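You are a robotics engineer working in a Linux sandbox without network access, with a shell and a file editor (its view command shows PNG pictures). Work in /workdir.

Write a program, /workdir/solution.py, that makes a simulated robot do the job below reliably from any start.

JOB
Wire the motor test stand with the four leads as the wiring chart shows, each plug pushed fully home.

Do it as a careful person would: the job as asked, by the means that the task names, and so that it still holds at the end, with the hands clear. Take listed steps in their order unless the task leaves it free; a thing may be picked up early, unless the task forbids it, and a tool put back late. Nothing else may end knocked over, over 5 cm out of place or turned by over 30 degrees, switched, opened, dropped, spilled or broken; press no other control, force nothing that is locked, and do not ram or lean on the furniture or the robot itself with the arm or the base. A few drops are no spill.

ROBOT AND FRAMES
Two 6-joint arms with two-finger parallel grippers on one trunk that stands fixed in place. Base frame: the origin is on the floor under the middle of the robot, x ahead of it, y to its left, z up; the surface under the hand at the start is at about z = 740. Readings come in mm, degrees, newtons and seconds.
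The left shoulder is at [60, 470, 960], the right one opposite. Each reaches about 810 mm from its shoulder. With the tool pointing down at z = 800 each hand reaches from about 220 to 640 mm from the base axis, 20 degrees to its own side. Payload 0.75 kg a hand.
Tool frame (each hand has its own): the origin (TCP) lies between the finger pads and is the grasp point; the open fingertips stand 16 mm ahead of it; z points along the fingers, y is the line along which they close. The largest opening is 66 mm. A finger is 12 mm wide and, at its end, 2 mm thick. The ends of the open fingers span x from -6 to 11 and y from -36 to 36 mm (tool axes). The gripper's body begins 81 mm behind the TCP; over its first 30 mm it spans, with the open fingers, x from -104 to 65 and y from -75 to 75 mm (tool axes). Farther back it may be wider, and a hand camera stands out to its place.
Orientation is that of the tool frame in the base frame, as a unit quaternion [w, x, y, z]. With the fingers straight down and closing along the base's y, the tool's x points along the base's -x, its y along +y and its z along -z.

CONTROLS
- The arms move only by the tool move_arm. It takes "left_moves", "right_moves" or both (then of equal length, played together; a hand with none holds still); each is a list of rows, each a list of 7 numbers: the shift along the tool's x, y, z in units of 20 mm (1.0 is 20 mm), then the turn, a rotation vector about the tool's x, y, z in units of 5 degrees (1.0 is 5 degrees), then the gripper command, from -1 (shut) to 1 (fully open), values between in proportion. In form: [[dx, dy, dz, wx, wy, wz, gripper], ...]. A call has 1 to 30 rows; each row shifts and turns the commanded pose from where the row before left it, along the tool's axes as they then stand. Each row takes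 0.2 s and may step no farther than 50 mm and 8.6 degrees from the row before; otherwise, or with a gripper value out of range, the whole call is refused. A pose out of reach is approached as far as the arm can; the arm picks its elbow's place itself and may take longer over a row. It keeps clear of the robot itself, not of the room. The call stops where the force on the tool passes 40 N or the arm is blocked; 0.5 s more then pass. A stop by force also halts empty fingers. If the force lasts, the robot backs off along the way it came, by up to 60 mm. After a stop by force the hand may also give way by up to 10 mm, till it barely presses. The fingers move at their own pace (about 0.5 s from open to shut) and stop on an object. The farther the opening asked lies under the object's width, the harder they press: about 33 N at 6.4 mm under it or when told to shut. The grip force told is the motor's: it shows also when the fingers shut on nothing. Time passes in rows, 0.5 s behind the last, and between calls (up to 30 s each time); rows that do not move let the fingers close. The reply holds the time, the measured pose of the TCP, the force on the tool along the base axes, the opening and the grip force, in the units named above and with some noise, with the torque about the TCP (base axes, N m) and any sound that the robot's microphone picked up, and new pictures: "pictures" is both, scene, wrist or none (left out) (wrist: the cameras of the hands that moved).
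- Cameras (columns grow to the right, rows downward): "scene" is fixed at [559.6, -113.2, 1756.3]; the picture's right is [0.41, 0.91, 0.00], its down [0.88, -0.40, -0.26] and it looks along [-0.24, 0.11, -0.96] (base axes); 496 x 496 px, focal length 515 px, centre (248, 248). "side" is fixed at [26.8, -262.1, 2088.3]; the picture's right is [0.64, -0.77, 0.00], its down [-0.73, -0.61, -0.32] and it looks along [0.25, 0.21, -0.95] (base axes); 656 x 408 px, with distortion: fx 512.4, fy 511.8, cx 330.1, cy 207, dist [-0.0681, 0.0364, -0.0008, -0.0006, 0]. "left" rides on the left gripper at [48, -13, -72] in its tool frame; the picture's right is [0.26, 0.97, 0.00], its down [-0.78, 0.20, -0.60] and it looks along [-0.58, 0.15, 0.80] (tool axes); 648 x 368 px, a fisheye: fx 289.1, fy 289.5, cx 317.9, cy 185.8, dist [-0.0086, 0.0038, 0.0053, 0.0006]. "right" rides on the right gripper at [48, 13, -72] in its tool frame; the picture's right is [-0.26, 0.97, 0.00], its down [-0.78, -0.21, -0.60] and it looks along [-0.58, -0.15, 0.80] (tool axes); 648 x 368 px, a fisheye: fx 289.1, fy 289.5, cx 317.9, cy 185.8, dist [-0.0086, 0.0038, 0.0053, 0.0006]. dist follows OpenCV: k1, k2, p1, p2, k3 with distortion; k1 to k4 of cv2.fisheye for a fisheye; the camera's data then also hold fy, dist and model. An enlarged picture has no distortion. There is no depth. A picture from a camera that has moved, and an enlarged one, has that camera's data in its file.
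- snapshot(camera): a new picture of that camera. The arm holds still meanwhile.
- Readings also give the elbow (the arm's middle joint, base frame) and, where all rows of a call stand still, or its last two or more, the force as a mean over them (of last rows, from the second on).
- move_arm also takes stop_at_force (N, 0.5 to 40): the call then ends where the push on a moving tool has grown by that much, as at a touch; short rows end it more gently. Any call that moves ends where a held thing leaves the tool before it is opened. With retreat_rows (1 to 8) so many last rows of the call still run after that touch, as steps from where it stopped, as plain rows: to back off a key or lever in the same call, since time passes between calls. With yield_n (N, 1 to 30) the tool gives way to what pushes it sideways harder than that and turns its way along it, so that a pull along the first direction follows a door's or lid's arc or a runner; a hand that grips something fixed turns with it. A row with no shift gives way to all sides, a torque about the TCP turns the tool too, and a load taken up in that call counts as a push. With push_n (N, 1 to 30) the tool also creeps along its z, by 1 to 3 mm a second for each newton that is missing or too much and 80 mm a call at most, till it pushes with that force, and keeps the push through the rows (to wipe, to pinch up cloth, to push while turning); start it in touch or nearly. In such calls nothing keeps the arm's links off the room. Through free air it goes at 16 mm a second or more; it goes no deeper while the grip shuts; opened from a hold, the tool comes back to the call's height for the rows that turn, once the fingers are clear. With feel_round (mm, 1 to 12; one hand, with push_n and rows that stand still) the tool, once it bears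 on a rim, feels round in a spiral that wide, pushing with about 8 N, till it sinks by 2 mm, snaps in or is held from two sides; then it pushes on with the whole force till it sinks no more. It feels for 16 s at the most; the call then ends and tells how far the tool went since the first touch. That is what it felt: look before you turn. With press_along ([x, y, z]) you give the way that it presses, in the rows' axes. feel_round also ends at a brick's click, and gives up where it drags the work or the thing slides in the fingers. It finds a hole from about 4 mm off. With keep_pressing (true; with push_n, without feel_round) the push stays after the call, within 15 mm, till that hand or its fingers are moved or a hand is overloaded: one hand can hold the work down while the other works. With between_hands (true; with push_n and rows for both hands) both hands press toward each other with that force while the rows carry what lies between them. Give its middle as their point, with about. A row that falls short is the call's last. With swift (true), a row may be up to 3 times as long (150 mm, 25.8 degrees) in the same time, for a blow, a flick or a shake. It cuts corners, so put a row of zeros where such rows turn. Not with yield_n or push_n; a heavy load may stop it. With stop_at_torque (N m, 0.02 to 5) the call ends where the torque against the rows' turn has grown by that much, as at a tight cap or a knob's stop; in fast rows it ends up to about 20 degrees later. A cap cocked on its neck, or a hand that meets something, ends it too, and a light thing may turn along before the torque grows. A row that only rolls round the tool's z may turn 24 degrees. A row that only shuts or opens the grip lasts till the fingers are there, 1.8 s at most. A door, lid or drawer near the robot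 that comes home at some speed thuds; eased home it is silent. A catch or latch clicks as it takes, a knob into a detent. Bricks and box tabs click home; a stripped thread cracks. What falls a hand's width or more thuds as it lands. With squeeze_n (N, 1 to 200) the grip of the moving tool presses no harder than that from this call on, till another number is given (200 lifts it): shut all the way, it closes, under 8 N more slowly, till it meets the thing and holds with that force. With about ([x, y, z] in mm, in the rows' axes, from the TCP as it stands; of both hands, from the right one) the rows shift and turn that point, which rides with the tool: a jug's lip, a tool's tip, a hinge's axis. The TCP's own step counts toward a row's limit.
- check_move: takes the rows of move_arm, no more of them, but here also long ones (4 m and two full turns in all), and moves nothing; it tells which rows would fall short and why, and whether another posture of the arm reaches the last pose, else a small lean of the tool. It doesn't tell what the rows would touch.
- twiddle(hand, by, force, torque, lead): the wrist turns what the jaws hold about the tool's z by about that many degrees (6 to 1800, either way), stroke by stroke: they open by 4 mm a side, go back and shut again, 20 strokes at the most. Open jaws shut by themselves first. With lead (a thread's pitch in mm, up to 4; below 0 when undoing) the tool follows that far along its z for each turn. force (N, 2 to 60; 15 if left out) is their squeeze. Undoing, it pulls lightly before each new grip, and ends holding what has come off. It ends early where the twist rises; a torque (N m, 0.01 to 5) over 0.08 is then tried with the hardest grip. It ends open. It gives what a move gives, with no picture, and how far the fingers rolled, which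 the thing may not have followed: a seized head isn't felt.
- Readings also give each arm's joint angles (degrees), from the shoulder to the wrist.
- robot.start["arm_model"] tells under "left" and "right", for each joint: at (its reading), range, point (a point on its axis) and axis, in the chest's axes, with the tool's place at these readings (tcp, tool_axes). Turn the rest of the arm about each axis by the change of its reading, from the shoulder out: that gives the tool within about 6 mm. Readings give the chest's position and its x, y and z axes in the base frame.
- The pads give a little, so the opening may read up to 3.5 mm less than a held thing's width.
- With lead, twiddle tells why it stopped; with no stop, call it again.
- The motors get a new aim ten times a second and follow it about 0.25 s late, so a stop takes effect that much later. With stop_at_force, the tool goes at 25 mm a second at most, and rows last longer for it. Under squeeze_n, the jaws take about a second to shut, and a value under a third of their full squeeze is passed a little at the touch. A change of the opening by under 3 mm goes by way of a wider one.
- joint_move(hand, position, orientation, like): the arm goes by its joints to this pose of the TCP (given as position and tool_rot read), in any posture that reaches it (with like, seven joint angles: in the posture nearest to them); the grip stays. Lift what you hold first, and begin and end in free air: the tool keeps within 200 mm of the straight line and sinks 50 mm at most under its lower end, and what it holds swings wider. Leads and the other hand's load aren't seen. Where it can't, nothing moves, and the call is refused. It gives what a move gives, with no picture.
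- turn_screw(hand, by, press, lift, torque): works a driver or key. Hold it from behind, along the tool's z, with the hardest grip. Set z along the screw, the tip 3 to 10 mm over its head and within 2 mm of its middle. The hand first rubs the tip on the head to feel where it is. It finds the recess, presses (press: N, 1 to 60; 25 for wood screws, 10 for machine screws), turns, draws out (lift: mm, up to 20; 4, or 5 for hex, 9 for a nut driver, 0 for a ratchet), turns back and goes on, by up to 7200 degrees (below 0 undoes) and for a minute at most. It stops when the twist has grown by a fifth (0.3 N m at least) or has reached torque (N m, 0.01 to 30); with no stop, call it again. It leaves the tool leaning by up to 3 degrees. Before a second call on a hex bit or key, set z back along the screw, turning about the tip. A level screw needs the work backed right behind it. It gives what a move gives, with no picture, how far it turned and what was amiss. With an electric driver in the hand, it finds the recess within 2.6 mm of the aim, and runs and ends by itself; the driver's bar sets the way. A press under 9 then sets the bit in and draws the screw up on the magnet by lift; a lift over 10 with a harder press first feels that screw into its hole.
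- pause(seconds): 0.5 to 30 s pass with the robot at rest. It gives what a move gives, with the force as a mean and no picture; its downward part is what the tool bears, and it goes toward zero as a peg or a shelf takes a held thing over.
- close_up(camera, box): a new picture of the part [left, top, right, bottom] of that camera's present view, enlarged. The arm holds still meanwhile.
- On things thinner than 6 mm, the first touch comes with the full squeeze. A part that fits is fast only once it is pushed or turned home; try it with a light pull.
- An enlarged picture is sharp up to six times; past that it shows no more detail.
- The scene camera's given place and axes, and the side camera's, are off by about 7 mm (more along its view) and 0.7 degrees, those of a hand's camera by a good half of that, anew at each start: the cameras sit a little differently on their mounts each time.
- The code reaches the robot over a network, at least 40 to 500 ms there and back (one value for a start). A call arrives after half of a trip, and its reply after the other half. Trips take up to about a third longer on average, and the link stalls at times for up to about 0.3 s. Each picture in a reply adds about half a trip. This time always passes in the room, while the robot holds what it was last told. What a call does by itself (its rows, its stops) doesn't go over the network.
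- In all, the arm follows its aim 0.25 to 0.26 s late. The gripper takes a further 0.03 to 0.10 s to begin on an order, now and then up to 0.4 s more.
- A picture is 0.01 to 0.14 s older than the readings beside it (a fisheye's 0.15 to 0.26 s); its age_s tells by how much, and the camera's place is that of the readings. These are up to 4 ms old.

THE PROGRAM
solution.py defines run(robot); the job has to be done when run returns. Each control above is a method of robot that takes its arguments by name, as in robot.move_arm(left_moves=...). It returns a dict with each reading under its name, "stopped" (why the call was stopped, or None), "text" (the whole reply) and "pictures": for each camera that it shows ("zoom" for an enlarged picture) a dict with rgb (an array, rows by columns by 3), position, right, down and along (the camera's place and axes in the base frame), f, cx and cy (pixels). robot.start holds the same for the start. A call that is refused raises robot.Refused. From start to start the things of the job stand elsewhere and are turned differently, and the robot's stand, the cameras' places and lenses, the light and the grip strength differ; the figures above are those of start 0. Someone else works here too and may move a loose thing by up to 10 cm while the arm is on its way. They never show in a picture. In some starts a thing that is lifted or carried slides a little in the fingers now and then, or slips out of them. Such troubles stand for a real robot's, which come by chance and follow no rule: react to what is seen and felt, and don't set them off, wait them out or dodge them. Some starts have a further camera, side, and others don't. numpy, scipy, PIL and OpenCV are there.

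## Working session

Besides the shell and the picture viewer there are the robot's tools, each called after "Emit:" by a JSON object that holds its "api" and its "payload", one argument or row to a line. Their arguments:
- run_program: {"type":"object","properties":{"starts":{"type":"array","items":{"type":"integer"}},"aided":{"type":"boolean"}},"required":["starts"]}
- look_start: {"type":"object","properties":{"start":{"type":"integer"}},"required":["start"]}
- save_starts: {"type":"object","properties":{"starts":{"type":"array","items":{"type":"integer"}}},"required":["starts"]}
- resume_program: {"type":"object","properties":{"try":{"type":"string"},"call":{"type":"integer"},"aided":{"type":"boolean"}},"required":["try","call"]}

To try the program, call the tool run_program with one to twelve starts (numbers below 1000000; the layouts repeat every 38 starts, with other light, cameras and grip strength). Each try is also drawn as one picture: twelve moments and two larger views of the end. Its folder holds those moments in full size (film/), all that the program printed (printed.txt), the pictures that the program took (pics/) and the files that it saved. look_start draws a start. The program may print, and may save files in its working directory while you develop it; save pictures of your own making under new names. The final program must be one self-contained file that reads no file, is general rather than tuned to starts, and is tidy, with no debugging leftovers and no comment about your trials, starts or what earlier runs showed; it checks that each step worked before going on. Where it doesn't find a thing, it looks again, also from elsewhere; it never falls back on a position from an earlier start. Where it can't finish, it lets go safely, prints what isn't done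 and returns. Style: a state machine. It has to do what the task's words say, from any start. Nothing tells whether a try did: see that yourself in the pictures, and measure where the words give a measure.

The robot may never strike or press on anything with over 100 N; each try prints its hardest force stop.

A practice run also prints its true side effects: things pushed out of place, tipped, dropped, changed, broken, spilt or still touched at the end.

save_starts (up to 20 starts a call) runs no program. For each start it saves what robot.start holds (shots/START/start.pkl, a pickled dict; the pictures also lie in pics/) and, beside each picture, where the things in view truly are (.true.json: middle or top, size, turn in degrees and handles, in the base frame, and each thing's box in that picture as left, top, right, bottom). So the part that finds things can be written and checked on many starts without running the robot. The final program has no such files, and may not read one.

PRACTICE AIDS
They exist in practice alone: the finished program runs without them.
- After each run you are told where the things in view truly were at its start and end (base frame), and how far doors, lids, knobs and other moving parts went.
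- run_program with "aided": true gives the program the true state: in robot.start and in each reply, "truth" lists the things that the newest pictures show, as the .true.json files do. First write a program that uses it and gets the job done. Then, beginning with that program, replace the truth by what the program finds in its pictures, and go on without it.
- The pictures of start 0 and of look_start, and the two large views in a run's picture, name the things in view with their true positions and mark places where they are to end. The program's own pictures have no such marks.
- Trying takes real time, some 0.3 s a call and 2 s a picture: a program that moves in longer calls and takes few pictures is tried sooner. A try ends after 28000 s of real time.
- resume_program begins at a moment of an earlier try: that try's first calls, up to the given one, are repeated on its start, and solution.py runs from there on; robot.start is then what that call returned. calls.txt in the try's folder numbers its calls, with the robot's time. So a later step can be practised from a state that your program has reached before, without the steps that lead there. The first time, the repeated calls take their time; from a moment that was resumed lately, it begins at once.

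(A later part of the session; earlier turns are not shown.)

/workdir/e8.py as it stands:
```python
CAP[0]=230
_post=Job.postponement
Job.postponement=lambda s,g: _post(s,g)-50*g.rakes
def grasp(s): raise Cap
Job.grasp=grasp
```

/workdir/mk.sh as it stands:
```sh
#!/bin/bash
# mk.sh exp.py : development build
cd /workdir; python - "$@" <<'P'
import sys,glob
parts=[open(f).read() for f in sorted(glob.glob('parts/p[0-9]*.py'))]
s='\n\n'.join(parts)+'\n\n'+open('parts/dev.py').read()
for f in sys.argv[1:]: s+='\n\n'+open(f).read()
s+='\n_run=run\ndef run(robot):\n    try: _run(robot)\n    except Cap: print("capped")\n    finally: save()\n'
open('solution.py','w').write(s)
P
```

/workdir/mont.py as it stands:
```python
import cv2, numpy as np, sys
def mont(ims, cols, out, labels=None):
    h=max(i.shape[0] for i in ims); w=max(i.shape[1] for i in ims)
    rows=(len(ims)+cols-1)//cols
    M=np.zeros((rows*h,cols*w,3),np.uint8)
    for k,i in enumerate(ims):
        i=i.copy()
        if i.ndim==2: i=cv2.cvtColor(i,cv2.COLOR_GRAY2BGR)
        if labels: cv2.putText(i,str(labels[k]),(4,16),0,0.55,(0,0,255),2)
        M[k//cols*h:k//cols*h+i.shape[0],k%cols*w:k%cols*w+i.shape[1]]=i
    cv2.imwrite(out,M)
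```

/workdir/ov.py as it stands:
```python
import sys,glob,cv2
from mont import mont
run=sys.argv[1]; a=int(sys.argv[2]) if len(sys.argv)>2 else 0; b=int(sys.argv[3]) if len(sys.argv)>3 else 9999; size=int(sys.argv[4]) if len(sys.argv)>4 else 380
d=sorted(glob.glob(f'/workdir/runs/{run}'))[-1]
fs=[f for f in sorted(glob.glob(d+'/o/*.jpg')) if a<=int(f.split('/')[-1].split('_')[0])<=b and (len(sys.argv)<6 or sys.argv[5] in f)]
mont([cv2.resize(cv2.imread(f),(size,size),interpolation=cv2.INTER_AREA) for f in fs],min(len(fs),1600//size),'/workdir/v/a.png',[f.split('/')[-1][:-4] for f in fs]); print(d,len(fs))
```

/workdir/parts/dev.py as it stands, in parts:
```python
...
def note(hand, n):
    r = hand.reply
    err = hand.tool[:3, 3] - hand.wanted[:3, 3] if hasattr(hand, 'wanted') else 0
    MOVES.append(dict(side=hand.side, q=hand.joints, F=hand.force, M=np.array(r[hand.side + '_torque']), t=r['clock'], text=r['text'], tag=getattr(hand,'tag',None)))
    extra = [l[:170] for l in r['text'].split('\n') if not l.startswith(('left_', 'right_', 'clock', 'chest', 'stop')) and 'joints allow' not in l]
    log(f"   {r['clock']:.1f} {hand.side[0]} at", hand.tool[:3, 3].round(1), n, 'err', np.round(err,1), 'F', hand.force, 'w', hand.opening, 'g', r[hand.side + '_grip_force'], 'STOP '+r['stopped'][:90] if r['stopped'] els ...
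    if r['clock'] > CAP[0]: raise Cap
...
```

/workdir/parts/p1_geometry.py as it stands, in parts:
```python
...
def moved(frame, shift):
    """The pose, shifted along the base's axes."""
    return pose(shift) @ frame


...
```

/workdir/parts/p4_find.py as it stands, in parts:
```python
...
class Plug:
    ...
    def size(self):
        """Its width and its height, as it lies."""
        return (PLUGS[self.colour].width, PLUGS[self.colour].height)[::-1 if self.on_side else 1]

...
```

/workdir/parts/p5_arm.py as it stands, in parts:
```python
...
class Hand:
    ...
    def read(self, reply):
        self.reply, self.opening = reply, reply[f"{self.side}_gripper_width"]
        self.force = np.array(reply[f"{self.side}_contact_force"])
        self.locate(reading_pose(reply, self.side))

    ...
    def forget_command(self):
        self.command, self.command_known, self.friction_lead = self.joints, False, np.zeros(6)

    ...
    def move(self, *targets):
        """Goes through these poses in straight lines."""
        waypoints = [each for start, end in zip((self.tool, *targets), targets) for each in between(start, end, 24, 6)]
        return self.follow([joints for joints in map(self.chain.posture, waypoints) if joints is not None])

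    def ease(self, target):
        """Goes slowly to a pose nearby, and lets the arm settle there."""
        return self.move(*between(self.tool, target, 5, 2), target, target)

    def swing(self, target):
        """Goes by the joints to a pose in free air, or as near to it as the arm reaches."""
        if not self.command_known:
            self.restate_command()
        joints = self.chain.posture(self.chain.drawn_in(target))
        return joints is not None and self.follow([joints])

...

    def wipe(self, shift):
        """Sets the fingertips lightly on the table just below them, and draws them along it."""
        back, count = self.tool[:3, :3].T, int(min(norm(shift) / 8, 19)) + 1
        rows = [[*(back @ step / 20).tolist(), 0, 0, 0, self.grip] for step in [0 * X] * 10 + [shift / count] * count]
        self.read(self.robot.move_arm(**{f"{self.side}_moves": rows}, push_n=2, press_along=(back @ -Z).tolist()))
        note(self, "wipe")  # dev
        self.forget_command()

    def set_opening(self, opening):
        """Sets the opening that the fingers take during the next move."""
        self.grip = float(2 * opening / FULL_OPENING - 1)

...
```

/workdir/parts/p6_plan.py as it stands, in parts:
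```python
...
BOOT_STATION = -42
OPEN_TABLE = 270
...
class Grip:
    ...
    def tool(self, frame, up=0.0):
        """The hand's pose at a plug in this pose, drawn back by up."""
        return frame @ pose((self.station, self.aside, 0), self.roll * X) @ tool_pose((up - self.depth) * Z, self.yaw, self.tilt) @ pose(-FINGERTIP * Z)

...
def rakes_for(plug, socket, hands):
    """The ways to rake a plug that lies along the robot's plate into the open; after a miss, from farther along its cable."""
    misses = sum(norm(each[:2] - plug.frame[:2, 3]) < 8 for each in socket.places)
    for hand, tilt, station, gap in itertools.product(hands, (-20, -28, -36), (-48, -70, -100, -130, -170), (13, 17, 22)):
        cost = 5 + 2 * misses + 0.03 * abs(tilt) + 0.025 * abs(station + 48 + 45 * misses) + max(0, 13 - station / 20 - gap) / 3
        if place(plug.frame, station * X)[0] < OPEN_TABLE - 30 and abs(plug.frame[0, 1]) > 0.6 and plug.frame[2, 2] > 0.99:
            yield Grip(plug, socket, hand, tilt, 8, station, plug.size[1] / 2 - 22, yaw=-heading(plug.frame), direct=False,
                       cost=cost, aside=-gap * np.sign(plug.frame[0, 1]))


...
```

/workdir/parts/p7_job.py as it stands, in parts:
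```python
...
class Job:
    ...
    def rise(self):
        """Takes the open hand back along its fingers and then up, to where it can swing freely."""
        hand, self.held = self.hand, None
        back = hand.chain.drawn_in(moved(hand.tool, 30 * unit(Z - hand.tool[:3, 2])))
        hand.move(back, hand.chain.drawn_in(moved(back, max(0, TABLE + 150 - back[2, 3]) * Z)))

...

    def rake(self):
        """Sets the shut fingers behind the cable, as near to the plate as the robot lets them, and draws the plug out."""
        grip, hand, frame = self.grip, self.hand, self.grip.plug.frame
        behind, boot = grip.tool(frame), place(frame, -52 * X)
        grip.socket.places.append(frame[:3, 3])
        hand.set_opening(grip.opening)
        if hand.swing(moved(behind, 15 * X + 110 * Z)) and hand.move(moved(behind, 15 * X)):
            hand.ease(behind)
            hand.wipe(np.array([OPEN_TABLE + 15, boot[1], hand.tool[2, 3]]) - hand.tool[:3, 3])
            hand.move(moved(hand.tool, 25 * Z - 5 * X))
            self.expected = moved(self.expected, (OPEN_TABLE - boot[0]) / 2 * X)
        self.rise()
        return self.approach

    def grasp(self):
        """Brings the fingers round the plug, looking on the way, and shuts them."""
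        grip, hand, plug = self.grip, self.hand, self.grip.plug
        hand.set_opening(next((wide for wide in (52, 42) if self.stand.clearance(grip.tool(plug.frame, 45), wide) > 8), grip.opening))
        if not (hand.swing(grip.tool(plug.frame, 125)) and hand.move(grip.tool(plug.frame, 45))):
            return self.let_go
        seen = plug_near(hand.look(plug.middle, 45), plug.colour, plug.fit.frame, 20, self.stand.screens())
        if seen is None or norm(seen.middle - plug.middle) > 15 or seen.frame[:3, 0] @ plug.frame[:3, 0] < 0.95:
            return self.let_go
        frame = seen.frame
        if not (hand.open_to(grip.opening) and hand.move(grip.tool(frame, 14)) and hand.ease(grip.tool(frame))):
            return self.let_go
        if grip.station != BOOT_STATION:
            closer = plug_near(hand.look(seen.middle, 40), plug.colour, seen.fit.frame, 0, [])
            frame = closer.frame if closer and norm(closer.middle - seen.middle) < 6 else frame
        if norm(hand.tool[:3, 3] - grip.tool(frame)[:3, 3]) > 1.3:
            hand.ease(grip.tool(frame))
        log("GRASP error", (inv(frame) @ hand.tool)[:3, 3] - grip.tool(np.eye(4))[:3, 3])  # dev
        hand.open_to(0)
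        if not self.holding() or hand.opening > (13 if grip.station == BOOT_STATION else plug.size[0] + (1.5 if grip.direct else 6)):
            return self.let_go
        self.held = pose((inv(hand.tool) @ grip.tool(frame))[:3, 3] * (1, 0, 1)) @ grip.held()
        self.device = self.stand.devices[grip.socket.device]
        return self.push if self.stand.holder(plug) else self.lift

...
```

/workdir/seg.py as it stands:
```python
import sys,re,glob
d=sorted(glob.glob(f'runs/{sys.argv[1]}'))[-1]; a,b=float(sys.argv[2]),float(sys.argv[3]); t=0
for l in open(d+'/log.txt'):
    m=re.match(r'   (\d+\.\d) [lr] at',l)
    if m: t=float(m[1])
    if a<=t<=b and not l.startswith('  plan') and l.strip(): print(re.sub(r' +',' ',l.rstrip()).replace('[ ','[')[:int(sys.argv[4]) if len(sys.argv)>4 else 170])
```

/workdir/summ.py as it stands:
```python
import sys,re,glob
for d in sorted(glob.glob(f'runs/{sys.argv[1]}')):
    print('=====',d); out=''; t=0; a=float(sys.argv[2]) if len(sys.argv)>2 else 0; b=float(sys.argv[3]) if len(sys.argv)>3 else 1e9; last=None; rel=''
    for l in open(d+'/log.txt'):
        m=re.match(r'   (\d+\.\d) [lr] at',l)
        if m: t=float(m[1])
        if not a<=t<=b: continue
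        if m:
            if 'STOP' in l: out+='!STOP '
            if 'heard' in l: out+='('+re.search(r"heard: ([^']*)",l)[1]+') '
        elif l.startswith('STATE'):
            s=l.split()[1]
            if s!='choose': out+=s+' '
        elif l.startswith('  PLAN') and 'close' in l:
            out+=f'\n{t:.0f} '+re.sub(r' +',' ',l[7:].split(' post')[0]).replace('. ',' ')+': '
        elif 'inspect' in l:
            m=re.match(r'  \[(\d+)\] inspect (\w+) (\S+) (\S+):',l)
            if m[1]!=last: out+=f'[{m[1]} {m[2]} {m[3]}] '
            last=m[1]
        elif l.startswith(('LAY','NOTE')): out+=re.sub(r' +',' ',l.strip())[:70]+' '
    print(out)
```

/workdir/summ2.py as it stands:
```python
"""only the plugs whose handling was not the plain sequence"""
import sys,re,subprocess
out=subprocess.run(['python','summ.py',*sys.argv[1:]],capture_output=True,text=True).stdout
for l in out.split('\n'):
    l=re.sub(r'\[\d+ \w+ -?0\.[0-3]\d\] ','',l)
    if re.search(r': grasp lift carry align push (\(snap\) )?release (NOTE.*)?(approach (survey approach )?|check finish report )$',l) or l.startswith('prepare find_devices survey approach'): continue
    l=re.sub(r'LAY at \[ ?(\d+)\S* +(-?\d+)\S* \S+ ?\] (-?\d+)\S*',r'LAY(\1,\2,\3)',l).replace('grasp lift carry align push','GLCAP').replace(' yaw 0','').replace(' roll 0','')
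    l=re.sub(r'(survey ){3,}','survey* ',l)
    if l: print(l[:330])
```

Emit:
{"api": "run_program", "payload": {
  "starts": [4,5,15,23,26]
}}

```text
start 4: the program ran to its end; ended at 231 s after 124 calls; force stops 0; side effects: none; picture: runs/028_start4/film.png
truly, at the start (base frame, mm): orange lead middle [369.0, -143.0, 745.0]; orange plug middle [360.0, 60.0, 750.0], turned 2.0 degrees; orange plug middle [375.0, -346.0, 750.0], turned -178.0 degrees; grey lead middle [361.0, 162.0, 745.0]; grey plug middle [425.0, 331.0, 748.0], turned -16.0 degrees; grey plug middle [255.0, 17.0, 749.0], turned 136.0 degrees; yellow lead middle [323.0, -14.0, 743.0]; yellow plug middle [294.0, 237.0, 748.0], turned 6.0 degrees; yellow plug middle [348.0, -266.0, 748.0], turned -174.0 degrees; green lead middle [239.0, 35.0, 743.0]; green plug middle [289.0, 343.0, 747.0], turned -9.0 degrees; green plug middle [186.0, -273.0, 747.0], turned 171.0 degrees
truly, at the end (base frame, mm): orange lead middle [369.0, -143.0, 745.0]; orange plug middle [360.0, 60.0, 750.0], turned 2.0 degrees; orange plug middle [375.0, -346.0, 750.0], turned -178.0 degrees; grey lead middle [361.0, 162.0, 745.0]; grey plug middle [425.0, 331.0, 748.0], turned -16.0 degrees; grey plug middle [255.0, 17.0, 749.0], turned 136.0 degrees; yellow lead middle [323.0, -14.0, 743.0]; yellow plug middle [294.0, 237.0, 748.0], turned 6.0 degrees; yellow plug middle [348.0, -266.0, 748.0], turned -174.0 degrees; green lead middle [239.0, 33.0, 743.0]; green plug middle [288.0, 342.0, 747.0], turned -9.0 degrees; green plug middle [186.0, -275.0, 747.0], turned 170.0 degrees
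capped

start 5: the program ran to its end; ended at 231 s after 132 calls; force stops 0; side effects: none; picture: runs/028_start5/film.png
truly, at the start (base frame, mm): orange lead middle [365.0, 55.0, 746.0]; orange plug middle [395.0, 255.0, 750.0], turned -6.0 degrees; orange plug middle [313.0, -141.0, 751.0], turned 162.0 degrees; grey lead middle [425.0, 141.0, 744.0]; grey plug middle [408.0, 323.0, 748.0], turned 5.0 degrees; grey plug middle [439.0, -41.0, 748.0], turned -175.0 degrees; yellow lead middle [340.0, -81.0, 743.0]; yellow plug middle [291.0, 167.0, 748.0], turned 11.0 degrees; yellow plug middle [387.0, -329.0, 748.0], turned -169.0 degrees; green lead middle [242.0, 56.0, 743.0]; green plug middle [292.0, 365.0, 747.0], turned -9.0 degrees; green plug middle [189.0, -252.0, 747.0], turned 171.0 degrees; wiring chart middle [732.0, 71.0, 873.0], turned -89.0 degrees
truly, at the end (base frame, mm): orange lead middle [365.0, 55.0, 746.0]; orange plug middle [395.0, 255.0, 750.0], turned -6.0 degrees; orange plug middle [313.0, -141.0, 751.0], turned 162.0 degrees; grey lead middle [425.0, 141.0, 744.0]; grey plug middle [408.0, 323.0, 748.0], turned 5.0 degrees; grey plug middle [439.0, -41.0, 748.0], turned -175.0 degrees; yellow lead middle [340.0, -81.0, 743.0]; yellow plug middle [291.0, 167.0, 748.0], turned 11.0 degrees; yellow plug middle [387.0, -329.0, 748.0], turned -169.0 degrees; green lead middle [242.0, 56.0, 743.0]; green plug middle [292.0, 365.0, 747.0], turned -9.0 degrees; green plug middle [189.0, -252.0, 747.0], turned 171.0 degrees
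capped

start 15: the program ran to its end; ended at 231 s after 109 calls; force stops 0; side effects: none; picture: runs/028_start15/film.png
truly, at the start (base frame, mm): orange lead middle [445.0, -61.0, 745.0]; orange plug middle [450.0, 142.0, 750.0], turned -2.0 degrees; orange plug middle [437.0, -264.0, 750.0], turned 178.0 degrees; grey lead middle [363.0, 266.0, 744.0]; grey plug middle [360.0, 449.0, 748.0], turned 1.0 degrees; grey plug middle [364.0, 84.0, 748.0], turned -179.0 degrees; yellow lead middle [254.0, -122.0, 743.0]; yellow plug middle [197.0, 125.0, 748.0], turned 14.0 degrees; yellow plug middle [307.0, -369.0, 748.0], turned -167.0 degrees; green lead middle [211.0, 81.0, 743.0]; green plug middle [192.0, 393.0, 747.0], turned 3.0 degrees; green plug middle [226.0, -231.0, 747.0], turned -177.0 degrees; wiring chart middle [722.0, 24.0, 873.0], turned -89.0 degrees
truly, at the end (base frame, mm): orange lead middle [445.0, -61.0, 745.0]; orange plug middle [450.0, 142.0, 750.0], turned -2.0 degrees; orange plug middle [437.0, -264.0, 750.0], turned 178.0 degrees; grey lead middle [363.0, 266.0, 744.0]; grey plug middle [360.0, 449.0, 748.0], turned 1.0 degrees; grey plug middle [364.0, 84.0, 748.0], turned -179.0 degrees; yellow lead middle [275.0, -66.0, 743.0]; yellow plug middle [186.0, 154.0, 748.0], turned 49.0 degrees; yellow plug middle [294.0, -316.0, 748.0], turned -174.0 degrees; green lead middle [211.0, 81.0, 743.0]; green plug middle [192.0, 393.0, 747.0], turned 3.0 degrees; green plug middle [226.0, -231.0, 747.0], turned -177.0 degrees
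capped

start 23: the program ran to its end; ended at 218 s after 139 calls; force stops 0; side effects: none; picture: runs/028_start23/film.png
truly, at the start (base frame, mm): orange lead middle [321.0, -61.0, 745.0]; orange plug middle [322.0, 142.0, 750.0], turned 0.0 degrees; orange plug middle [322.0, -265.0, 750.0], turned -179.0 degrees; grey lead middle [353.0, 83.0, 744.0]; grey plug middle [367.0, 265.0, 748.0], turned -5.0 degrees; grey plug middle [339.0, -99.0, 748.0], turned 177.0 degrees; yellow lead middle [238.0, -105.0, 743.0]; yellow plug middle [280.0, 144.0, 748.0], turned -9.0 degrees; yellow plug middle [196.0, -355.0, 748.0], turned 173.0 degrees; green lead middle [220.0, 83.0, 744.0]; green plug middle [279.0, 386.0, 747.0], turned -5.0 degrees; green plug middle [237.0, -215.0, 750.0], turned -157.0 degrees
truly, at the end (base frame, mm): orange lead middle [321.0, -61.0, 745.0]; orange plug middle [322.0, 142.0, 750.0], turned 0.0 degrees; orange plug middle [322.0, -265.0, 750.0], turned -179.0 degrees; grey lead middle [353.0, 83.0, 744.0]; grey plug middle [367.0, 265.0, 748.0], turned -5.0 degrees; grey plug middle [339.0, -99.0, 748.0], turned 177.0 degrees; yellow lead middle [238.0, -105.0, 743.0]; yellow plug middle [280.0, 144.0, 748.0], turned -9.0 degrees; yellow plug middle [196.0, -355.0, 748.0], turned 173.0 degrees; green lead middle [236.0, 75.0, 743.0]; green plug middle [279.0, 384.0, 747.0], turned -9.0 degrees; green plug middle [258.0, -229.0, 747.0], turned -156.0 degrees; wiring chart middle [735.0, 13.0, 873.0], turned -91.0 degrees
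capped

start 26: the program ran to its end; ended at 200 s after 119 calls; force stops 0; side effects: none; picture: runs/028_start26/film.png
truly, at the start (base frame, mm): orange lead middle [416.0, -144.0, 745.0]; orange plug middle [394.0, 57.0, 750.0], turned 6.0 degrees; orange plug middle [434.0, -347.0, 750.0], turned -174.0 degrees; grey lead middle [307.0, 89.0, 745.0]; grey plug middle [329.0, 270.0, 748.0], turned -9.0 degrees; grey plug middle [324.0, -89.0, 751.0], turned -162.0 degrees; yellow lead middle [242.0, -45.0, 743.0]; yellow plug middle [192.0, 203.0, 748.0], turned 11.0 degrees; yellow plug middle [291.0, -293.0, 748.0], turned -169.0 degrees; green lead middle [299.0, -93.0, 744.0]; green plug middle [258.0, 216.0, 747.0], turned 8.0 degrees; green plug middle [324.0, -403.0, 747.0], turned -174.0 degrees; wiring chart middle [719.0, 14.0, 873.0], turned -89.0 degrees
truly, at the end (base frame, mm): orange lead middle [416.0, -144.0, 745.0]; orange plug middle [394.0, 57.0, 750.0], turned 6.0 degrees; orange plug middle [434.0, -347.0, 750.0], turned -174.0 degrees; grey lead middle [312.0, 88.0, 745.0]; grey plug middle [329.0, 270.0, 748.0], turned -9.0 degrees; grey plug middle [323.0, -92.0, 751.0], turned -169.0 degrees; yellow lead middle [270.0, 43.0, 744.0]; yellow plug middle [185.0, 265.0, 748.0], turned 47.0 degrees; yellow plug middle [275.0, -208.0, 748.0], turned -179.0 degrees; green lead middle [307.0, -91.0, 744.0]; green plug middle [287.0, 220.0, 747.0], turned 8.0 degrees; green plug middle [324.0, -403.0, 747.0], turned -174.0 degrees
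capped
```

```bash
cd /workdir; python seg.py 028_start5 79 110 200 | head -40; echo; grep -h "PLAN\|wipe\|reach" runs/028_start{15,23,26}/log.txt | cut -c1-150 | sed 's/  */ /g'
```

```text
 81.0 r at [216.6 -133.6 879. ] 9 err [0.1 -1.4 -0.3] F [-5.9 -7.7 0.1] w 7.6 g 0.0
 82.6 r at [218.7 -130.1 770.8] 5 err [2.2 2.1 1.5] F [1.2 1.5 3.1] w 7.6 g 0.0
 84.4 r at [201.9 -132.3 767.1] 6 err [0.4 -0.2 -2.2] F [6. 7.7 -5.8] w 7.6 g 0.1
 90.0 r at [273.1 -198.4 755.9] wipe err [71.6 -66.2 -13.5] F [-10.4 -0.6 9.9] w 8.3 g 1.9
 91.0 r at [280.6 -207.3 774.3] 2 err [12.5 -8.9 -6.5] F [6.7 5.5 -5.3] w 7.6 g 0.0
 92.9 r at [281.8 -209.1 888.8] 6 err [-4.8 -2.3 -1.2] F [-1.4 0.1 -5.8] w 7.6 g 0.2
STATE approach
 93.7 r at [272.4 -202.9 890.9] restated err [-14.2 4. 0.9] F [-3.3 -3.6 -3. ] w 7.6 g 0.0
 96.0 r at [242.8 -226.9 939.9] 8 err [-1.4 2.2 -0.7] F [6.3 7.4 0.5] w 65.5 g 0.1
 [28] green 0.98: share 0.95 n 195 cost 0.5 [192.7 -264.7 745.7] hd -99.4 [-0.2 -1.1]
STATE choose
 PLAN green [195. -248. 745.] -> motor t1f0 right RAKE-17 st -130 op 8 dep -15.0 roll 0.0 tilt -20 yaw 99.4402875113486 hind 0.0 cost 9.4 post -42.3 close
STATE rake
 98.8 r at [216.8 -136.5 884.6] 8 err [-1. -2.8 -0.8] F [-4.3 -8.1 0.1] w 6.8 g 0.0
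 100.4 r at [218.8 -130.1 776.1] 5 err [1.1 3.5 0.7] F [2.6 2.3 3.6] w 6.8 g 0.1
 102.3 r at [203. -134.5 773.3] 6 err [0.3 -0.8 -2.1] F [6.5 8.2 -5.7] w 6.8 g 0.1
 107.9 r at [278.7 -201.6 756. ] wipe err [75.9 -67.9 -19.4] F [-9. -2.2 6.2] w 6.8 g 0.1
 108.9 r at [279.6 -206.7 776.3] 2 err [6. -5.1 -4.7] F [7.5 5.1 -5.4] w 6.8 g 0.0

 PLAN yellow [207. 117. 747.] -> servo t0f0 left RAKE17 st -48 op 8 dep -14.0 roll 0.0 tilt -20 yaw -103.67905566325356 hind 0.0 cost 5.6 post -46.1 
 PLAN yellow [206. 117. 747.] -> servo t0f0 left RAKE17 st -48 op 8 dep -14.0 roll 0.0 tilt -20 yaw -103.8274980785577 hind 0.0 cost 5.6 post -47.1 c
 115.9 l at [275.1 80.1 755.2] wipe err [ 72.7 -2.4 -20.8] F [-9.2 9.3 6.6] w 8.0 g 0.1 
 PLAN yellow [206. 117. 748.] -> servo t1f0 left RAKE22 st -100 op 8 dep -14.0 roll 0.0 tilt -20 yaw -103.82451374498055 hind 0.0 cost 7.8 post -47.1
 137.5 l at [278.7 74.1 755.7] wipe err [ 68.3 43.1 -20.9] F [-2.3 0.7 5.1] w 7.4 g 0.0 
 PLAN yellow [206. 117. 747.] -> servo t2f0 left RAKE22 st -130 op 8 dep -14.0 roll 0.0 tilt -20 yaw -103.7543311644729 hind 0.0 cost 9.8 post -47.1 
 159.8 l at [259.6 57. 758.3] wipe err [ 42.5 55.1 -17.5] F [ -2.8 -16. 6.3] w 6.4 g 0.0 
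 PLAN yellow [199. 148. 748.] -> servo t3f0 left RAKE17 st -48 op 8 dep -14.0 roll 0.0 tilt -20 yaw -138.1973103147926 hind 0.0 cost 5.6 post -47.1 c
 180.7 l at [280.2 123.3 759.2] wipe err [ 64. 8.3 -17.7] F [-7.6 6.3 3.2] w 8.4 g 0.1 
 PLAN yellow [199. 148. 747.] -> servo t4f0 left RAKE17 st -70 op 8 dep -14.0 roll 0.0 tilt -20 yaw -138.28354483272616 hind 0.0 cost 8.2 post -47.1 
 201.6 l at [280.4 123.1 761.2] wipe err [ 47.7 22.9 -15.3] F [-6.2 7. 3.9] w 8.2 g 0.0 
 PLAN yellow [199. 148. 747.] -> servo t5f0 left RAKE17 st -70 op 8 dep -14.0 roll 0.0 tilt -20 yaw -138.22938861202803 hind 0.0 cost 11.3 post -47.1
 222.4 l at [281. 122.5 760.6] wipe err [ 48.4 22.2 -15.6] F [-6.9 7. 3.3] w 8.2 g 0.0 
 PLAN yellow [ 202. -349. 749.] -> motor t0f0 right RAKE-13 st -70 op 8 dep -14.0 roll 0.0 tilt -36 yaw 97.11265136296718 hind 0.0 cost 8.2 post -44
 PLAN yellow [ 204. -348. 742.] -> motor t0f0 right RAKE-13 st -70 op 8 dep -14.0 roll 0.0 tilt -20 yaw 96.15773643795428 hind 0.0 cost 7.5 post -45
 81.8 r at [ 280.2 -307. 757.3] wipe err [ 78. -13.5 -13.8] F [-7.6 -2.7 2.7] w 8.5 g 0.0 
 PLAN yellow [ 206. -348. 747.] -> motor t1f0 right RAKE-17 st -100 op 8 dep -14.0 roll 0.0 tilt -20 yaw 96.48419147814248 hind 0.0 cost 8.1 post -4
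 98.2 r at [ 282.9 -307.8 761. ] wipe err [ 78.5 -44.5 -15.1] F [-6.9 -3.5 2.8] w 7.3 g 0.1 
 PLAN yellow [ 207. -349. 747.] -> motor t2f0 right RAKE-22 st -130 op 8 dep -14.0 roll 0.0 tilt -36 yaw 96.01907594170258 hind 0.0 cost 10.3 post -
 115.0 r at [ 285.6 -306.1 754.6] wipe err [ 79.7 -72.2 -19.7] F [-7.6 -2.9 3.5] w 7.6 g 0.0 
 PLAN yellow [ 208. -349. 746.] -> motor t3f0 right RAKE-22 st -170 op 8 dep -14.0 roll 0.0 tilt -20 yaw 96.19220263109693 hind 0.0 cost 11.9 post -
 132.7 r at [ 291. -306.2 755.5] wipe err [ 83. -111.4 -19.1] F [-4.1 -0.3 2.6] w 7.6 g 0.1 
 PLAN yellow [ 206. -349. 747.] -> motor t4f0 right RAKE-22 st -170 op 8 dep -14.0 roll 0.0 tilt -20 yaw 96.3624699314967 hind 0.0 cost 15.1 post -4
 150.4 r at [ 287.9 -306.5 756. ] wipe err [ 80.9 -112.4 -19.6] F [-6.4 -1.9 3. ] w 7.3 g 0.1 
 PLAN yellow [ 206. -349. 747.] -> motor t5f0 right RAKE-22 st -170 op 8 dep -14.0 roll 0.0 tilt -20 yaw 96.13963748731723 hind 0.0 cost 18.2 post -
 168.2 r at [ 289.3 -306.1 754.9] wipe err [ 83.1 -111.7 -21.2] F [-7.1 -2.7 3.3] w 7.7 g 0.1 
 PLAN green [ 237. -208. 748.] -> motor t0f0 right RAKE-17 st -48 op 8 dep -15.0 roll 0.0 tilt -20 yaw 66.86089684866347 hind 0.0 cost 5.6 post -41.
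 PLAN yellow [ 202. -349. 748.] -> motor t6f0 right RAKE-22 st -170 op 8 dep -14.0 roll 0.0 tilt -20 yaw 97.05019120114198 hind 0.0 cost 21.3 post -
 PLAN yellow [ 204. -347. 743.] -> motor t6f0 right RAKE-22 st -170 op 8 dep -14.0 roll 0.0 tilt -20 yaw 96.42683451454471 hind 0.0 cost 21.3 post -
 207.9 r at [ 284.7 -301.6 754.4] wipe err [ 79.7 -108.6 -17.5] F [-7.6 1.9 7.3] w 7.8 g 0.0 
 PLAN grey [378. 266. 739.] -> jog b t0f0 left direct st -17 op 35 dep 4.8 roll 0 tilt 20 yaw 0 hind 0.0 cost 0.0 post 1.1 
 PLAN grey [379. 259. 739.] -> jog b t0f0 left direct st -17 op 35 dep 4.8 roll 0 tilt 20 yaw 0 hind 0.0 cost 0.0 post 0.1 close
 PLAN yellow [194. 197. 747.] -> servo t0f0 left RAKE17 st -100 op 8 dep -14.0 roll 0.0 tilt -20 yaw -101.65469420045255 hind 0.0 cost 7.2 post -44.1
 PLAN yellow [196. 194. 746.] -> servo t0f0 left RAKE17 st -70 op 8 dep -14.0 roll 0.0 tilt -36 yaw -100.72268748129291 hind 0.0 cost 7.0 post -45.1 
 85.3 l at [280.2 155.1 754.5] wipe err [ 81.6 16.6 -18.4] F [-7.5 5. 4.4] w 7.6 g 0.1 
 PLAN yellow [199. 194. 748.] -> servo t1f0 left RAKE22 st -100 op 8 dep -14.0 roll 0.0 tilt -20 yaw -100.47384664853118 hind 0.0 cost 7.8 post -45.1
 103.6 l at [278.6 158.2 759.9] wipe err [ 80.7 49.5 -17.2] F [-6.5 6. 3.3] w 7.1 g 0.0 
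 PLAN yellow [197. 195. 748.] -> servo t2f0 left RAKE22 st -130 op 8 dep -14.0 roll 0.0 tilt -20 yaw -100.87509511535937 hind 0.0 cost 9.8 post -45.1
 122.2 l at [281.6 154.5 755.8] wipe err [ 79.3 74.9 -21. ] F [ 1.1 -4.2 0.7] w 7.3 g 0.0 
 PLAN yellow [198. 195. 748.] -> servo t3f0 left RAKE22 st -170 op 8 dep -14.0 roll 0.0 tilt -20 yaw -100.69425138120086 hind 0.0 cost 11.9 post -45.
 141.2 l at [266.1 133.9 758.1] wipe err [ 56.1 93.8 -19.1] F [ -1.2 -15.9 8.1] w 5.5 g 0.2 
 PLAN yellow [196. 259. 750.] -> servo t4f0 left RAKE17 st -48 op 8 dep -14.0 roll 0.0 tilt -20 yaw -135.64918917345253 hind 0.0 cost 5.6 post -45.1 
 158.6 l at [271.3 231.8 764.7] wipe err [ 60. 6.5 -14. ] F [-11.1 4.4 9. ] w 8.6 g 0.1 
 PLAN yellow [195. 259. 748.] -> servo t5f0 left RAKE17 st -70 op 8 dep -14.0 roll 0.0 tilt -20 yaw -136.02501050923564 hind 0.0 cost 8.2 post -45.1 
 175.3 l at [274.9 231.1 764.2] wipe err [ 48.6 21.6 -12.5] F [-10.8 3.1 5.9] w 8.4 g 0.6 
 PLAN yellow [194. 259. 748.] -> servo t6f0 left RAKE17 st -70 op 8 dep -14.0 roll 0.0 tilt -20 yaw -136.07022913351224 hind 0.0 cost 11.3 post -45.1
 192.0 l at [277.3 232.7 763.9] wipe err [ 51. 22.5 -13.5] F [-8.5 4.1 4.9] w 8.4 g 0.1 
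 PLAN grey [329. 262. 738.] -> jog b t0f0 left direct st -17 op 35 dep 4.8 roll 0 tilt 20 yaw 0 hind 0.0 cost 0.0 post 1.1 
 PLAN grey [337. 262. 745.] -> jog b t0f0 left direct st -17 op 35 dep 4.8 roll 0 tilt 20 yaw 0 hind 0.0 cost 0.0 post 0.1 close
```

```bash
cd /workdir; python - <<'E'
def edit(f,*pairs):
    p=open(f).read()
    for a,b in zip(pairs[::2],pairs[1::2]):
        assert p.count(a)==1,a
        p=p.replace(a,b)
    open(f,'w').write(p)
edit('parts/p6_plan.py',"plug.size[1] / 2 - 22, yaw","plug.size[1] / 2 - 8, yaw")
p=open('parts/p5_arm.py').read()
old=p[p.index("    def wipe("):p.index("    def set_opening(")]
edit('parts/p5_arm.py',old,'''    def wipe(self, shift):
        """Sets the fingertips lightly on the table just below them, and draws them along it."""
        back = self.tool[:3, :3].T
        for step in (0 * shift, shift / 15):
            rows = [[*(back @ step / 20).tolist(), 0, 0, 0, self.grip]] * 15
            self.read(self.robot.move_arm(**{f"{self.side}_moves": rows}, push_n=3, press_along=(back @ -Z).tolist()))
            note(self, "wipe")  # dev
        self.forget_command()

''')
p=open('parts/p7_job.py').read()
old=p[p.index("    def rake("):p.index("    def grasp(")]
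edit('parts/p7_job.py',old,'''    def rake(self):
        """Sets the shut fingers behind the cable, as near to the plate as the robot lets them, and draws the plug out."""
        grip, hand, frame = self.grip, self.hand, self.grip.plug.frame
        behind, slack = grip.tool(frame), BOOT_STATION - grip.station
        grip.socket.places.append(frame[:3, 3])
        hand.set_opening(grip.opening)
        if hand.swing(moved(behind, 15 * X + 125 * Z)) and hand.move(moved(behind, 15 * X + 14 * Z)):
            hand.ease(moved(behind, 14 * Z))
            hand.ease(moved(hand.tool, (behind[2, 3] - hand.tool[2, 3]) * Z))
            hand.wipe((OPEN_TABLE + 0.6 * slack - hand.tool[0, 3]) * X - 0.3 * slack * frame[1, 0] * Y)
            hand.move(moved(hand.tool, 25 * Z - 5 * X))
            self.expected = moved(self.expected, 30 * X)
        self.rise()
        return self.approach

''')
E
cat > ed.py <<'E'
def edit(f,*pairs):
    f='/workdir/parts/'+[x for x in __import__('os').listdir('/workdir/parts') if x.startswith(f)][0]
    p=open(f).read()
    for a,b in zip(pairs[::2],pairs[1::2]):
        assert p.count(a)==1,(p.count(a),a)
        p=p.replace(a,b)
    open(f,'w').write(p)
def between(f,a,b):
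    f='/workdir/parts/'+[x for x in __import__('os').listdir('/workdir/parts') if x.startswith(f)][0]
    p=open(f).read(); assert p.count(a)==1,a
    i=p.index(a); return p[i:p.index(b,i+1)]
E
sed -i 's/230/200/' e8.py; ./mk.sh e8.py; python -c "import solution; print('ok')"
```

```text
ok
```

Emit:
{"api": "run_program", "payload": {
  "starts": [4,5,15,23,26]
}}

```text
start 4: the program ran to its end; ended at 105 s after 67 calls; force stops 0; side effects: none; picture: runs/029_start4/film.png
truly, at the start (base frame, mm): orange lead middle [369.0, -143.0, 745.0]; orange plug middle [360.0, 60.0, 750.0], turned 2.0 degrees; orange plug middle [375.0, -346.0, 750.0], turned -178.0 degrees; grey lead middle [361.0, 162.0, 745.0]; grey plug middle [425.0, 331.0, 748.0], turned -16.0 degrees; grey plug middle [255.0, 17.0, 749.0], turned 136.0 degrees; yellow lead middle [323.0, -14.0, 743.0]; yellow plug middle [294.0, 237.0, 748.0], turned 6.0 degrees; yellow plug middle [348.0, -266.0, 748.0], turned -174.0 degrees; green lead middle [239.0, 35.0, 743.0]; green plug middle [289.0, 343.0, 747.0], turned -9.0 degrees; green plug middle [186.0, -273.0, 747.0], turned 171.0 degrees
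truly, at the end (base frame, mm): orange lead middle [369.0, -143.0, 745.0]; orange plug middle [360.0, 60.0, 750.0], turned 2.0 degrees; orange plug middle [375.0, -346.0, 750.0], turned -178.0 degrees; grey lead middle [361.0, 162.0, 745.0]; grey plug middle [425.0, 331.0, 748.0], turned -16.0 degrees; grey plug middle [266.0, 8.0, 749.0], turned 147.0 degrees; yellow lead middle [323.0, -14.0, 743.0]; yellow plug middle [294.0, 237.0, 748.0], turned 6.0 degrees; yellow plug middle [348.0, -266.0, 748.0], turned -174.0 degrees; green lead middle [270.0, 37.0, 743.0]; green plug middle [289.0, 343.0, 747.0], turned -11.0 degrees; green plug middle [290.0, -270.0, 747.0], turned 173.0 degrees
capped

start 5: the program ran to its end; ended at 106 s after 71 calls; force stops 0; side effects: none; picture: runs/029_start5/film.png
truly, at the start (base frame, mm): orange lead middle [365.0, 55.0, 746.0]; orange plug middle [395.0, 255.0, 750.0], turned -6.0 degrees; orange plug middle [313.0, -141.0, 751.0], turned 162.0 degrees; grey lead middle [425.0, 141.0, 744.0]; grey plug middle [408.0, 323.0, 748.0], turned 5.0 degrees; grey plug middle [439.0, -41.0, 748.0], turned -175.0 degrees; yellow lead middle [340.0, -81.0, 743.0]; yellow plug middle [291.0, 167.0, 748.0], turned 11.0 degrees; yellow plug middle [387.0, -329.0, 748.0], turned -169.0 degrees; green lead middle [242.0, 56.0, 743.0]; green plug middle [292.0, 365.0, 747.0], turned -9.0 degrees; green plug middle [189.0, -252.0, 747.0], turned 171.0 degrees; wiring chart middle [732.0, 71.0, 873.0], turned -89.0 degrees
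truly, at the end (base frame, mm): orange lead middle [365.0, 55.0, 746.0]; orange plug middle [395.0, 255.0, 750.0], turned -6.0 degrees; orange plug middle [313.0, -141.0, 751.0], turned 162.0 degrees; grey lead middle [425.0, 141.0, 744.0]; grey plug middle [408.0, 323.0, 748.0], turned 5.0 degrees; grey plug middle [439.0, -41.0, 748.0], turned -175.0 degrees; yellow lead middle [340.0, -81.0, 743.0]; yellow plug middle [291.0, 167.0, 748.0], turned 11.0 degrees; yellow plug middle [387.0, -329.0, 748.0], turned -169.0 degrees; green lead middle [275.0, 83.0, 743.0]; green plug middle [297.0, 388.0, 747.0], turned -11.0 degrees; green plug middle [245.0, -209.0, 747.0], turned 146.0 degrees; wiring chart middle [732.0, 71.0, 873.0], turned -89.0 degrees
capped

start 15: the program ran to its end; ended at 196 s after 102 calls; force stops 0; side effects: none; picture: runs/029_start15/film.png
truly, at the start (base frame, mm): orange lead middle [445.0, -61.0, 745.0]; orange plug middle [450.0, 142.0, 750.0], turned -2.0 degrees; orange plug middle [437.0, -264.0, 750.0], turned 178.0 degrees; grey lead middle [363.0, 266.0, 744.0]; grey plug middle [360.0, 449.0, 748.0], turned 1.0 degrees; grey plug middle [364.0, 84.0, 748.0], turned -179.0 degrees; yellow lead middle [254.0, -122.0, 743.0]; yellow plug middle [197.0, 125.0, 748.0], turned 14.0 degrees; yellow plug middle [307.0, -369.0, 748.0], turned -167.0 degrees; green lead middle [211.0, 81.0, 743.0]; green plug middle [192.0, 393.0, 747.0], turned 3.0 degrees; green plug middle [226.0, -231.0, 747.0], turned -177.0 degrees; wiring chart middle [722.0, 24.0, 873.0], turned -89.0 degrees
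truly, at the end (base frame, mm): orange lead middle [445.0, -61.0, 745.0]; orange plug middle [450.0, 142.0, 750.0], turned -2.0 degrees; orange plug middle [437.0, -264.0, 750.0], turned 178.0 degrees; grey lead middle [363.0, 266.0, 744.0]; grey plug middle [360.0, 449.0, 748.0], turned 1.0 degrees; grey plug middle [364.0, 84.0, 748.0], turned -179.0 degrees; yellow lead middle [269.0, -127.0, 743.0]; yellow plug middle [253.0, 125.0, 748.0], turned 8.0 degrees; yellow plug middle [309.0, -376.0, 748.0], turned -167.0 degrees; green lead middle [254.0, 82.0, 743.0]; green plug middle [281.0, 392.0, 747.0], turned -7.0 degrees; green plug middle [225.0, -228.0, 747.0], turned 180.0 degrees; wiring chart middle [722.0, 24.0, 873.0], turned -89.0 degrees
capped

start 23: the program ran to its end; ended at 117 s after 85 calls; force stops 0; side effects: none; picture: runs/029_start23/film.png
truly, at the start (base frame, mm): orange lead middle [321.0, -61.0, 745.0]; orange plug middle [322.0, 142.0, 750.0], turned 0.0 degrees; orange plug middle [322.0, -265.0, 750.0], turned -179.0 degrees; grey lead middle [353.0, 83.0, 744.0]; grey plug middle [367.0, 265.0, 748.0], turned -5.0 degrees; grey plug middle [339.0, -99.0, 748.0], turned 177.0 degrees; yellow lead middle [238.0, -105.0, 743.0]; yellow plug middle [280.0, 144.0, 748.0], turned -9.0 degrees; yellow plug middle [196.0, -355.0, 748.0], turned 173.0 degrees; green lead middle [220.0, 83.0, 744.0]; green plug middle [279.0, 386.0, 747.0], turned -5.0 degrees; green plug middle [237.0, -215.0, 750.0], turned -157.0 degrees
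truly, at the end (base frame, mm): orange lead middle [321.0, -61.0, 745.0]; orange plug middle [322.0, 142.0, 750.0], turned 0.0 degrees; orange plug middle [322.0, -265.0, 750.0], turned -179.0 degrees; grey lead middle [353.0, 83.0, 744.0]; grey plug middle [367.0, 265.0, 748.0], turned -5.0 degrees; grey plug middle [339.0, -99.0, 748.0], turned 177.0 degrees; yellow lead middle [247.0, -97.0, 743.0]; yellow plug middle [282.0, 150.0, 748.0], turned -9.0 degrees; yellow plug middle [289.0, -337.0, 748.0], turned -159.0 degrees; green lead middle [221.0, 83.0, 744.0]; green plug middle [279.0, 386.0, 747.0], turned -5.0 degrees; green plug middle [244.0, -214.0, 750.0], turned -156.0 degrees; wiring chart middle [735.0, 13.0, 873.0], turned -91.0 degrees
capped

start 26: the program ran to its end; ended at 97 s after 67 calls; force stops 0; side effects: none; picture: runs/029_start26/film.png
truly, at the start (base frame, mm): orange lead middle [416.0, -144.0, 745.0]; orange plug middle [394.0, 57.0, 750.0], turned 6.0 degrees; orange plug middle [434.0, -347.0, 750.0], turned -174.0 degrees; grey lead middle [307.0, 89.0, 745.0]; grey plug middle [329.0, 270.0, 748.0], turned -9.0 degrees; grey plug middle [324.0, -89.0, 751.0], turned -162.0 degrees; yellow lead middle [242.0, -45.0, 743.0]; yellow plug middle [192.0, 203.0, 748.0], turned 11.0 degrees; yellow plug middle [291.0, -293.0, 748.0], turned -169.0 degrees; green lead middle [299.0, -93.0, 744.0]; green plug middle [258.0, 216.0, 747.0], turned 8.0 degrees; green plug middle [324.0, -403.0, 747.0], turned -174.0 degrees; wiring chart middle [719.0, 14.0, 873.0], turned -89.0 degrees
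truly, at the end (base frame, mm): orange lead middle [416.0, -144.0, 745.0]; orange plug middle [394.0, 57.0, 750.0], turned 6.0 degrees; orange plug middle [434.0, -347.0, 750.0], turned -174.0 degrees; grey lead middle [307.0, 89.0, 745.0]; grey plug middle [329.0, 270.0, 748.0], turned -9.0 degrees; grey plug middle [323.0, -90.0, 751.0], turned -162.0 degrees; yellow lead middle [263.0, -51.0, 743.0]; yellow plug middle [246.0, 199.0, 748.0], turned 15.0 degrees; yellow plug middle [293.0, -300.0, 748.0], turned -169.0 degrees; green lead middle [301.0, -92.0, 744.0]; green plug middle [262.0, 217.0, 747.0], turned 15.0 degrees; green plug middle [324.0, -403.0, 747.0], turned -174.0 degrees; wiring chart middle [719.0, 14.0, 873.0], turned -89.0 degrees
capped
```

```bash
cd /workdir; grep -h "PLAN\|wipe" runs/029_start15/log.txt | cut -c1-130 | sed 's/  */ /g'; cat runs/024_start23/printed.txt | tail -5; tail -3 runs/024_start23/log.txt | cut -c1-200; ls -la --time-style=full-iso runs/024_start{23,0,4,10,11}/log.txt | cut -c30-; tail -qn1 runs/024_start{0,4,10,11}/log.txt | cut -c1-100; python summ2.py '024_start23'; python summ2.py '024_start35';  python summ2.py '024_start15'; python summ2.py '024_start27'
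```

```text
 PLAN yellow [208. 118. 747.] -> servo t0f0 left RAKE17 st -48 op 8 dep 0.0 roll 0.0 tilt -28 yaw -103.9981609337342 hind 0.0 cos
 PLAN yellow [206. 117. 748.] -> servo t0f0 left RAKE17 st -48 op 8 dep 0.0 roll 0.0 tilt -28 yaw -103.85069684469234 hind 0.0 co
 117.1 l at [205.2 82.7 754.8] wipe err [ 0.7 -1.6 -6.9] F [-2.3 7. 8.4] w 7.8 g 0.1 
 121.1 l at [258.6 74.9 754.6] wipe err [54. -9.4 -7.1] F [-10.9 8.7 7.7] w 8.1 g 0.0 
 PLAN green [ 232. -229. 738.] -> motor t0f0 right RAKE-17 st -48 op 8 dep -1.0 roll 0.0 tilt -28 yaw 88.2664474843924 hind 0.0 
 PLAN green [ 232. -224. 742.] -> motor t0f0 right RAKE-17 st -48 op 8 dep -1.0 roll 0.0 tilt -28 yaw 91.53931738527685 hind 0.0
 PLAN green [203. 378. 745.] -> servo t0f0 left RAKE17 st -70 op 8 dep -1.0 roll 0.0 tilt -28 yaw -100.87947732959688 hind 0.0 co
 PLAN green [203. 378. 746.] -> servo t0f0 left RAKE17 st -70 op 8 dep -1.0 roll 0.0 tilt -28 yaw -100.71932454835465 hind 0.0 co
 179.4 l at [202.8 322.3 755.1] wipe err [ 1.5 -2.1 -6.1] F [-3.9 3.2 9.1] w 9.1 g 0.8 
 183.4 l at [277. 313.9 754.8] wipe err [ 75.6 -10.4 -6.4] F [-9.3 3.4 5.6] w 7.2 g 0.1 
 PLAN grey [373. 87. 745.] -> servo t0f0 left direct st -17 op 35 dep 4.8 roll 0 tilt 20 yaw 0 hind 0.0 cost 0.0 post 1.1 
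 PLAN grey [373. 85. 745.] -> servo t0f0 left direct st -17 op 35 dep 4.8 roll 0 tilt 20 yaw 0 hind 0.0 cost 0.0 post 0.1 close
  [59] both: share 0.97 n 234 cost 0.0 [488.1 326.3 774.7] hd -0.0 [-0.2 -0. ]
REL [-1.62  0.21 -0.5 ] [-0.14 -0.01  0.4 ] held [-18.17   0.33  16.6 ] [-0.28  0.6   0.54]
PRESS 0
7 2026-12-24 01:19:10.216899296 +0000 runs/024_start0/log.txt
6 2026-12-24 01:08:14.272875322 +0000 runs/024_start10/log.txt
1 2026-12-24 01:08:09.471452302 +0000 runs/024_start11/log.txt
4 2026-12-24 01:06:34.483642944 +0000 runs/024_start23/log.txt
0 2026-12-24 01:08:14.189815151 +0000 runs/024_start4/log.txt
  [59] orange 0.97: share 0.86 n 327 cost 0.0 [418.1  94.  749.6] hd 91.3 [-0.1  0.2]
   175.0 r at [ 398.6 -328.2  948.6] 4 err [-1.   2.1  2.4] F [-9.5 -3.7 -2.2] w 66.0 g 0.0  
STATE choose
   144.8 r at [ 311.9 -122.4 1071.1] 4 err [ 2.1 -2.4  2.5] F [-9.  -9.2 -5.3] w 65.9 g 0.0  
===== runs/024_start23
76 grey [ 352 -110 727.] -> servo t0f0 left direct st -17 op 29 dep 4.2 tilt 27 hind 0.0 cost 0.9: grasp let_go approach 
146 grey [386 359 740.] -> jog b t0f0 left direct st -17 op 35 dep 4.8 tilt 20 hind 0.0 cost 0.0: GLCAP 
===== runs/024_start35
366 yellow [356 205 747.] -> servo t0f0 left SHIFT st -42 op 23 dep 7.0 tilt 0 hind 3.4 cost 12.9: grasp let_go approach 
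438 green [265 393 744.] -> servo t0f0 left direct st -17 op 37 dep 3.3 tilt 20 hind 0.0 cost 0.0: GLCAP (snap) release survey approach 
509 green [ 215 -223 744.] -> motor t0f0 right SHIFT st -42 op 17 dep 1.7 roll -26 tilt 0 hind 0.8 cost 13.8: grasp lift lay_down LAY(290,-240,-100) approach 
===== runs/024_start15
458 yellow [206 119 747.] -> servo t0f0 left direct st -26 op 24 dep -0.5 roll 21 tilt 20 hind 6.7 cost 18.3: grasp lift carry !STOP lay_down let_go approach 
570 green [ 232 -226 744.] -> motor t0f0 right direct st -17 op 31 dep 0.0 roll -14 tilt 10 hind 0.0 cost 6.0: GLCAP (snap) release survey approach 
671 green [212 227 746.] -> servo t0f0 left SHIFT st -42 op 17 dep 1.7 roll 26 tilt 0 hind 0.0 cost 16.2: grasp lift lay_down LAY(290,242,67) approach 
===== runs/024_start27
435 yellow [253 190 747.] -> servo t0f0 left direct st -17 op 30 dep 2.3 roll 7 tilt 20 hind 0.0 cost 1.1: grasp lift lay_down let_go approach 
464 yellow [278 190 746.] -> servo t1f1 left direct st -22 op 30 dep -0.2 tilt 20 hind 0.4 cost 1.8: GLCAP (snap) release survey approach 
615 green [ 215 -216 744.] -> motor t0f0 right direct st -26 op 31 dep 0.0 roll -14 tilt 10 hind 0.2 cost 6.3: grasp let_go approach 
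621 green [ 215 -217 744.] -> motor t1f1 right direct st -26 op 31 dep 0.0 roll -14 tilt 10 hind 0.0 cost 6.9: grasp let_go approach 
627 green [ 215 -216 745.] -> motor t2f2 right direct st -26 op 31 dep 0.0 roll -14 tilt 10 hind 0.0 cost 8.3: grasp let_go approach 
632 green [ 215 -216 745.] -> motor t3f3 right SHIFT st -17 op 37 dep 0.8 roll -10 tilt -20 yaw 180 hind 0.0 cost 10.8: grasp lift lay_down LAY(290,-228,-103) approach 
```

```bash
cd /workdir; dmesg 2>/dev/null | tail -5; cat /sys/fs/cgroup/memory.events 2>/dev/null; python seg.py 024_start23 68 95 170 | grep -v "^ [0-9.]* [lr] at"; python ov.py 024_start23 26 29 400
```

```text
PLUGS
 green [279.76 382.89 744.91] 86 1.00
 orange [328.29 139.96 751.47] 90 1.00
 green [233.59 -205.37 748.33] -67 0.99
 yellow [199.21 -346.2 747.91] -97 0.98
 orange [319.72 -254.07 746.64] -89 0.99
 yellow [284.32 140.63 747.7 ] 81 0.97
 grey [339.87 -89.26 740.31] -94 0.97
 grey [373.97 269.02 736.56] 85 0.94
STATE choose
 PLAN grey [340. -89. 740.] -> servo t0f0 left direct st -17 op 29 dep 4.8 roll 0 tilt 20 yaw 0 hind 0.0 cost 0.5 post 1.1
STATE approach
 [26] grey 0.82: share 0.52 n 167 cost 4.2 [351.4 -126.5 726.7] hd -93.8 [12. 2.2]
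STATE choose
 PLAN grey [352. -110. 727.] -> servo t0f0 left direct st -17 op 29 dep 4.2 roll 0 tilt 27 yaw 0 hind 0.0 cost 0.9 post 0.1 close
STATE grasp
 [27] grey 0.74: share 0.80 n 389 cost 0.1 [349.5 -109.3 745.1] hd -92.8 [-0.4 -0.2]
STATE let_go
STATE approach
 [28] grey 0.68: share 0.76 n 205 cost 0.1 [350.4 -107.6 745. ] hd -92.6 [-0.9 -0.2]
STATE choose
 PLAN grey [351. -91. 745.] -> servo t1f1 left direct st -17 op 29 dep 0.3 roll 0 tilt 20 yaw 0 hind 0.4 cost 1.9 post 0.9 close
STATE grasp
 [29] grey 0.88: share 0.78 n 310 cost 0.1 [349.6 -109.6 743.6] hd -92.6 [0.7 -0.4]
 [30] grey 0.86: share 0.72 n 312 cost 0.0 [349.2 -109.4 746.6] hd -92.9 [-0.2 -0.3]
GRASP error [0.58 -0.03 -0.38]
STATE lift
/workdir/runs/024_start23 4
```

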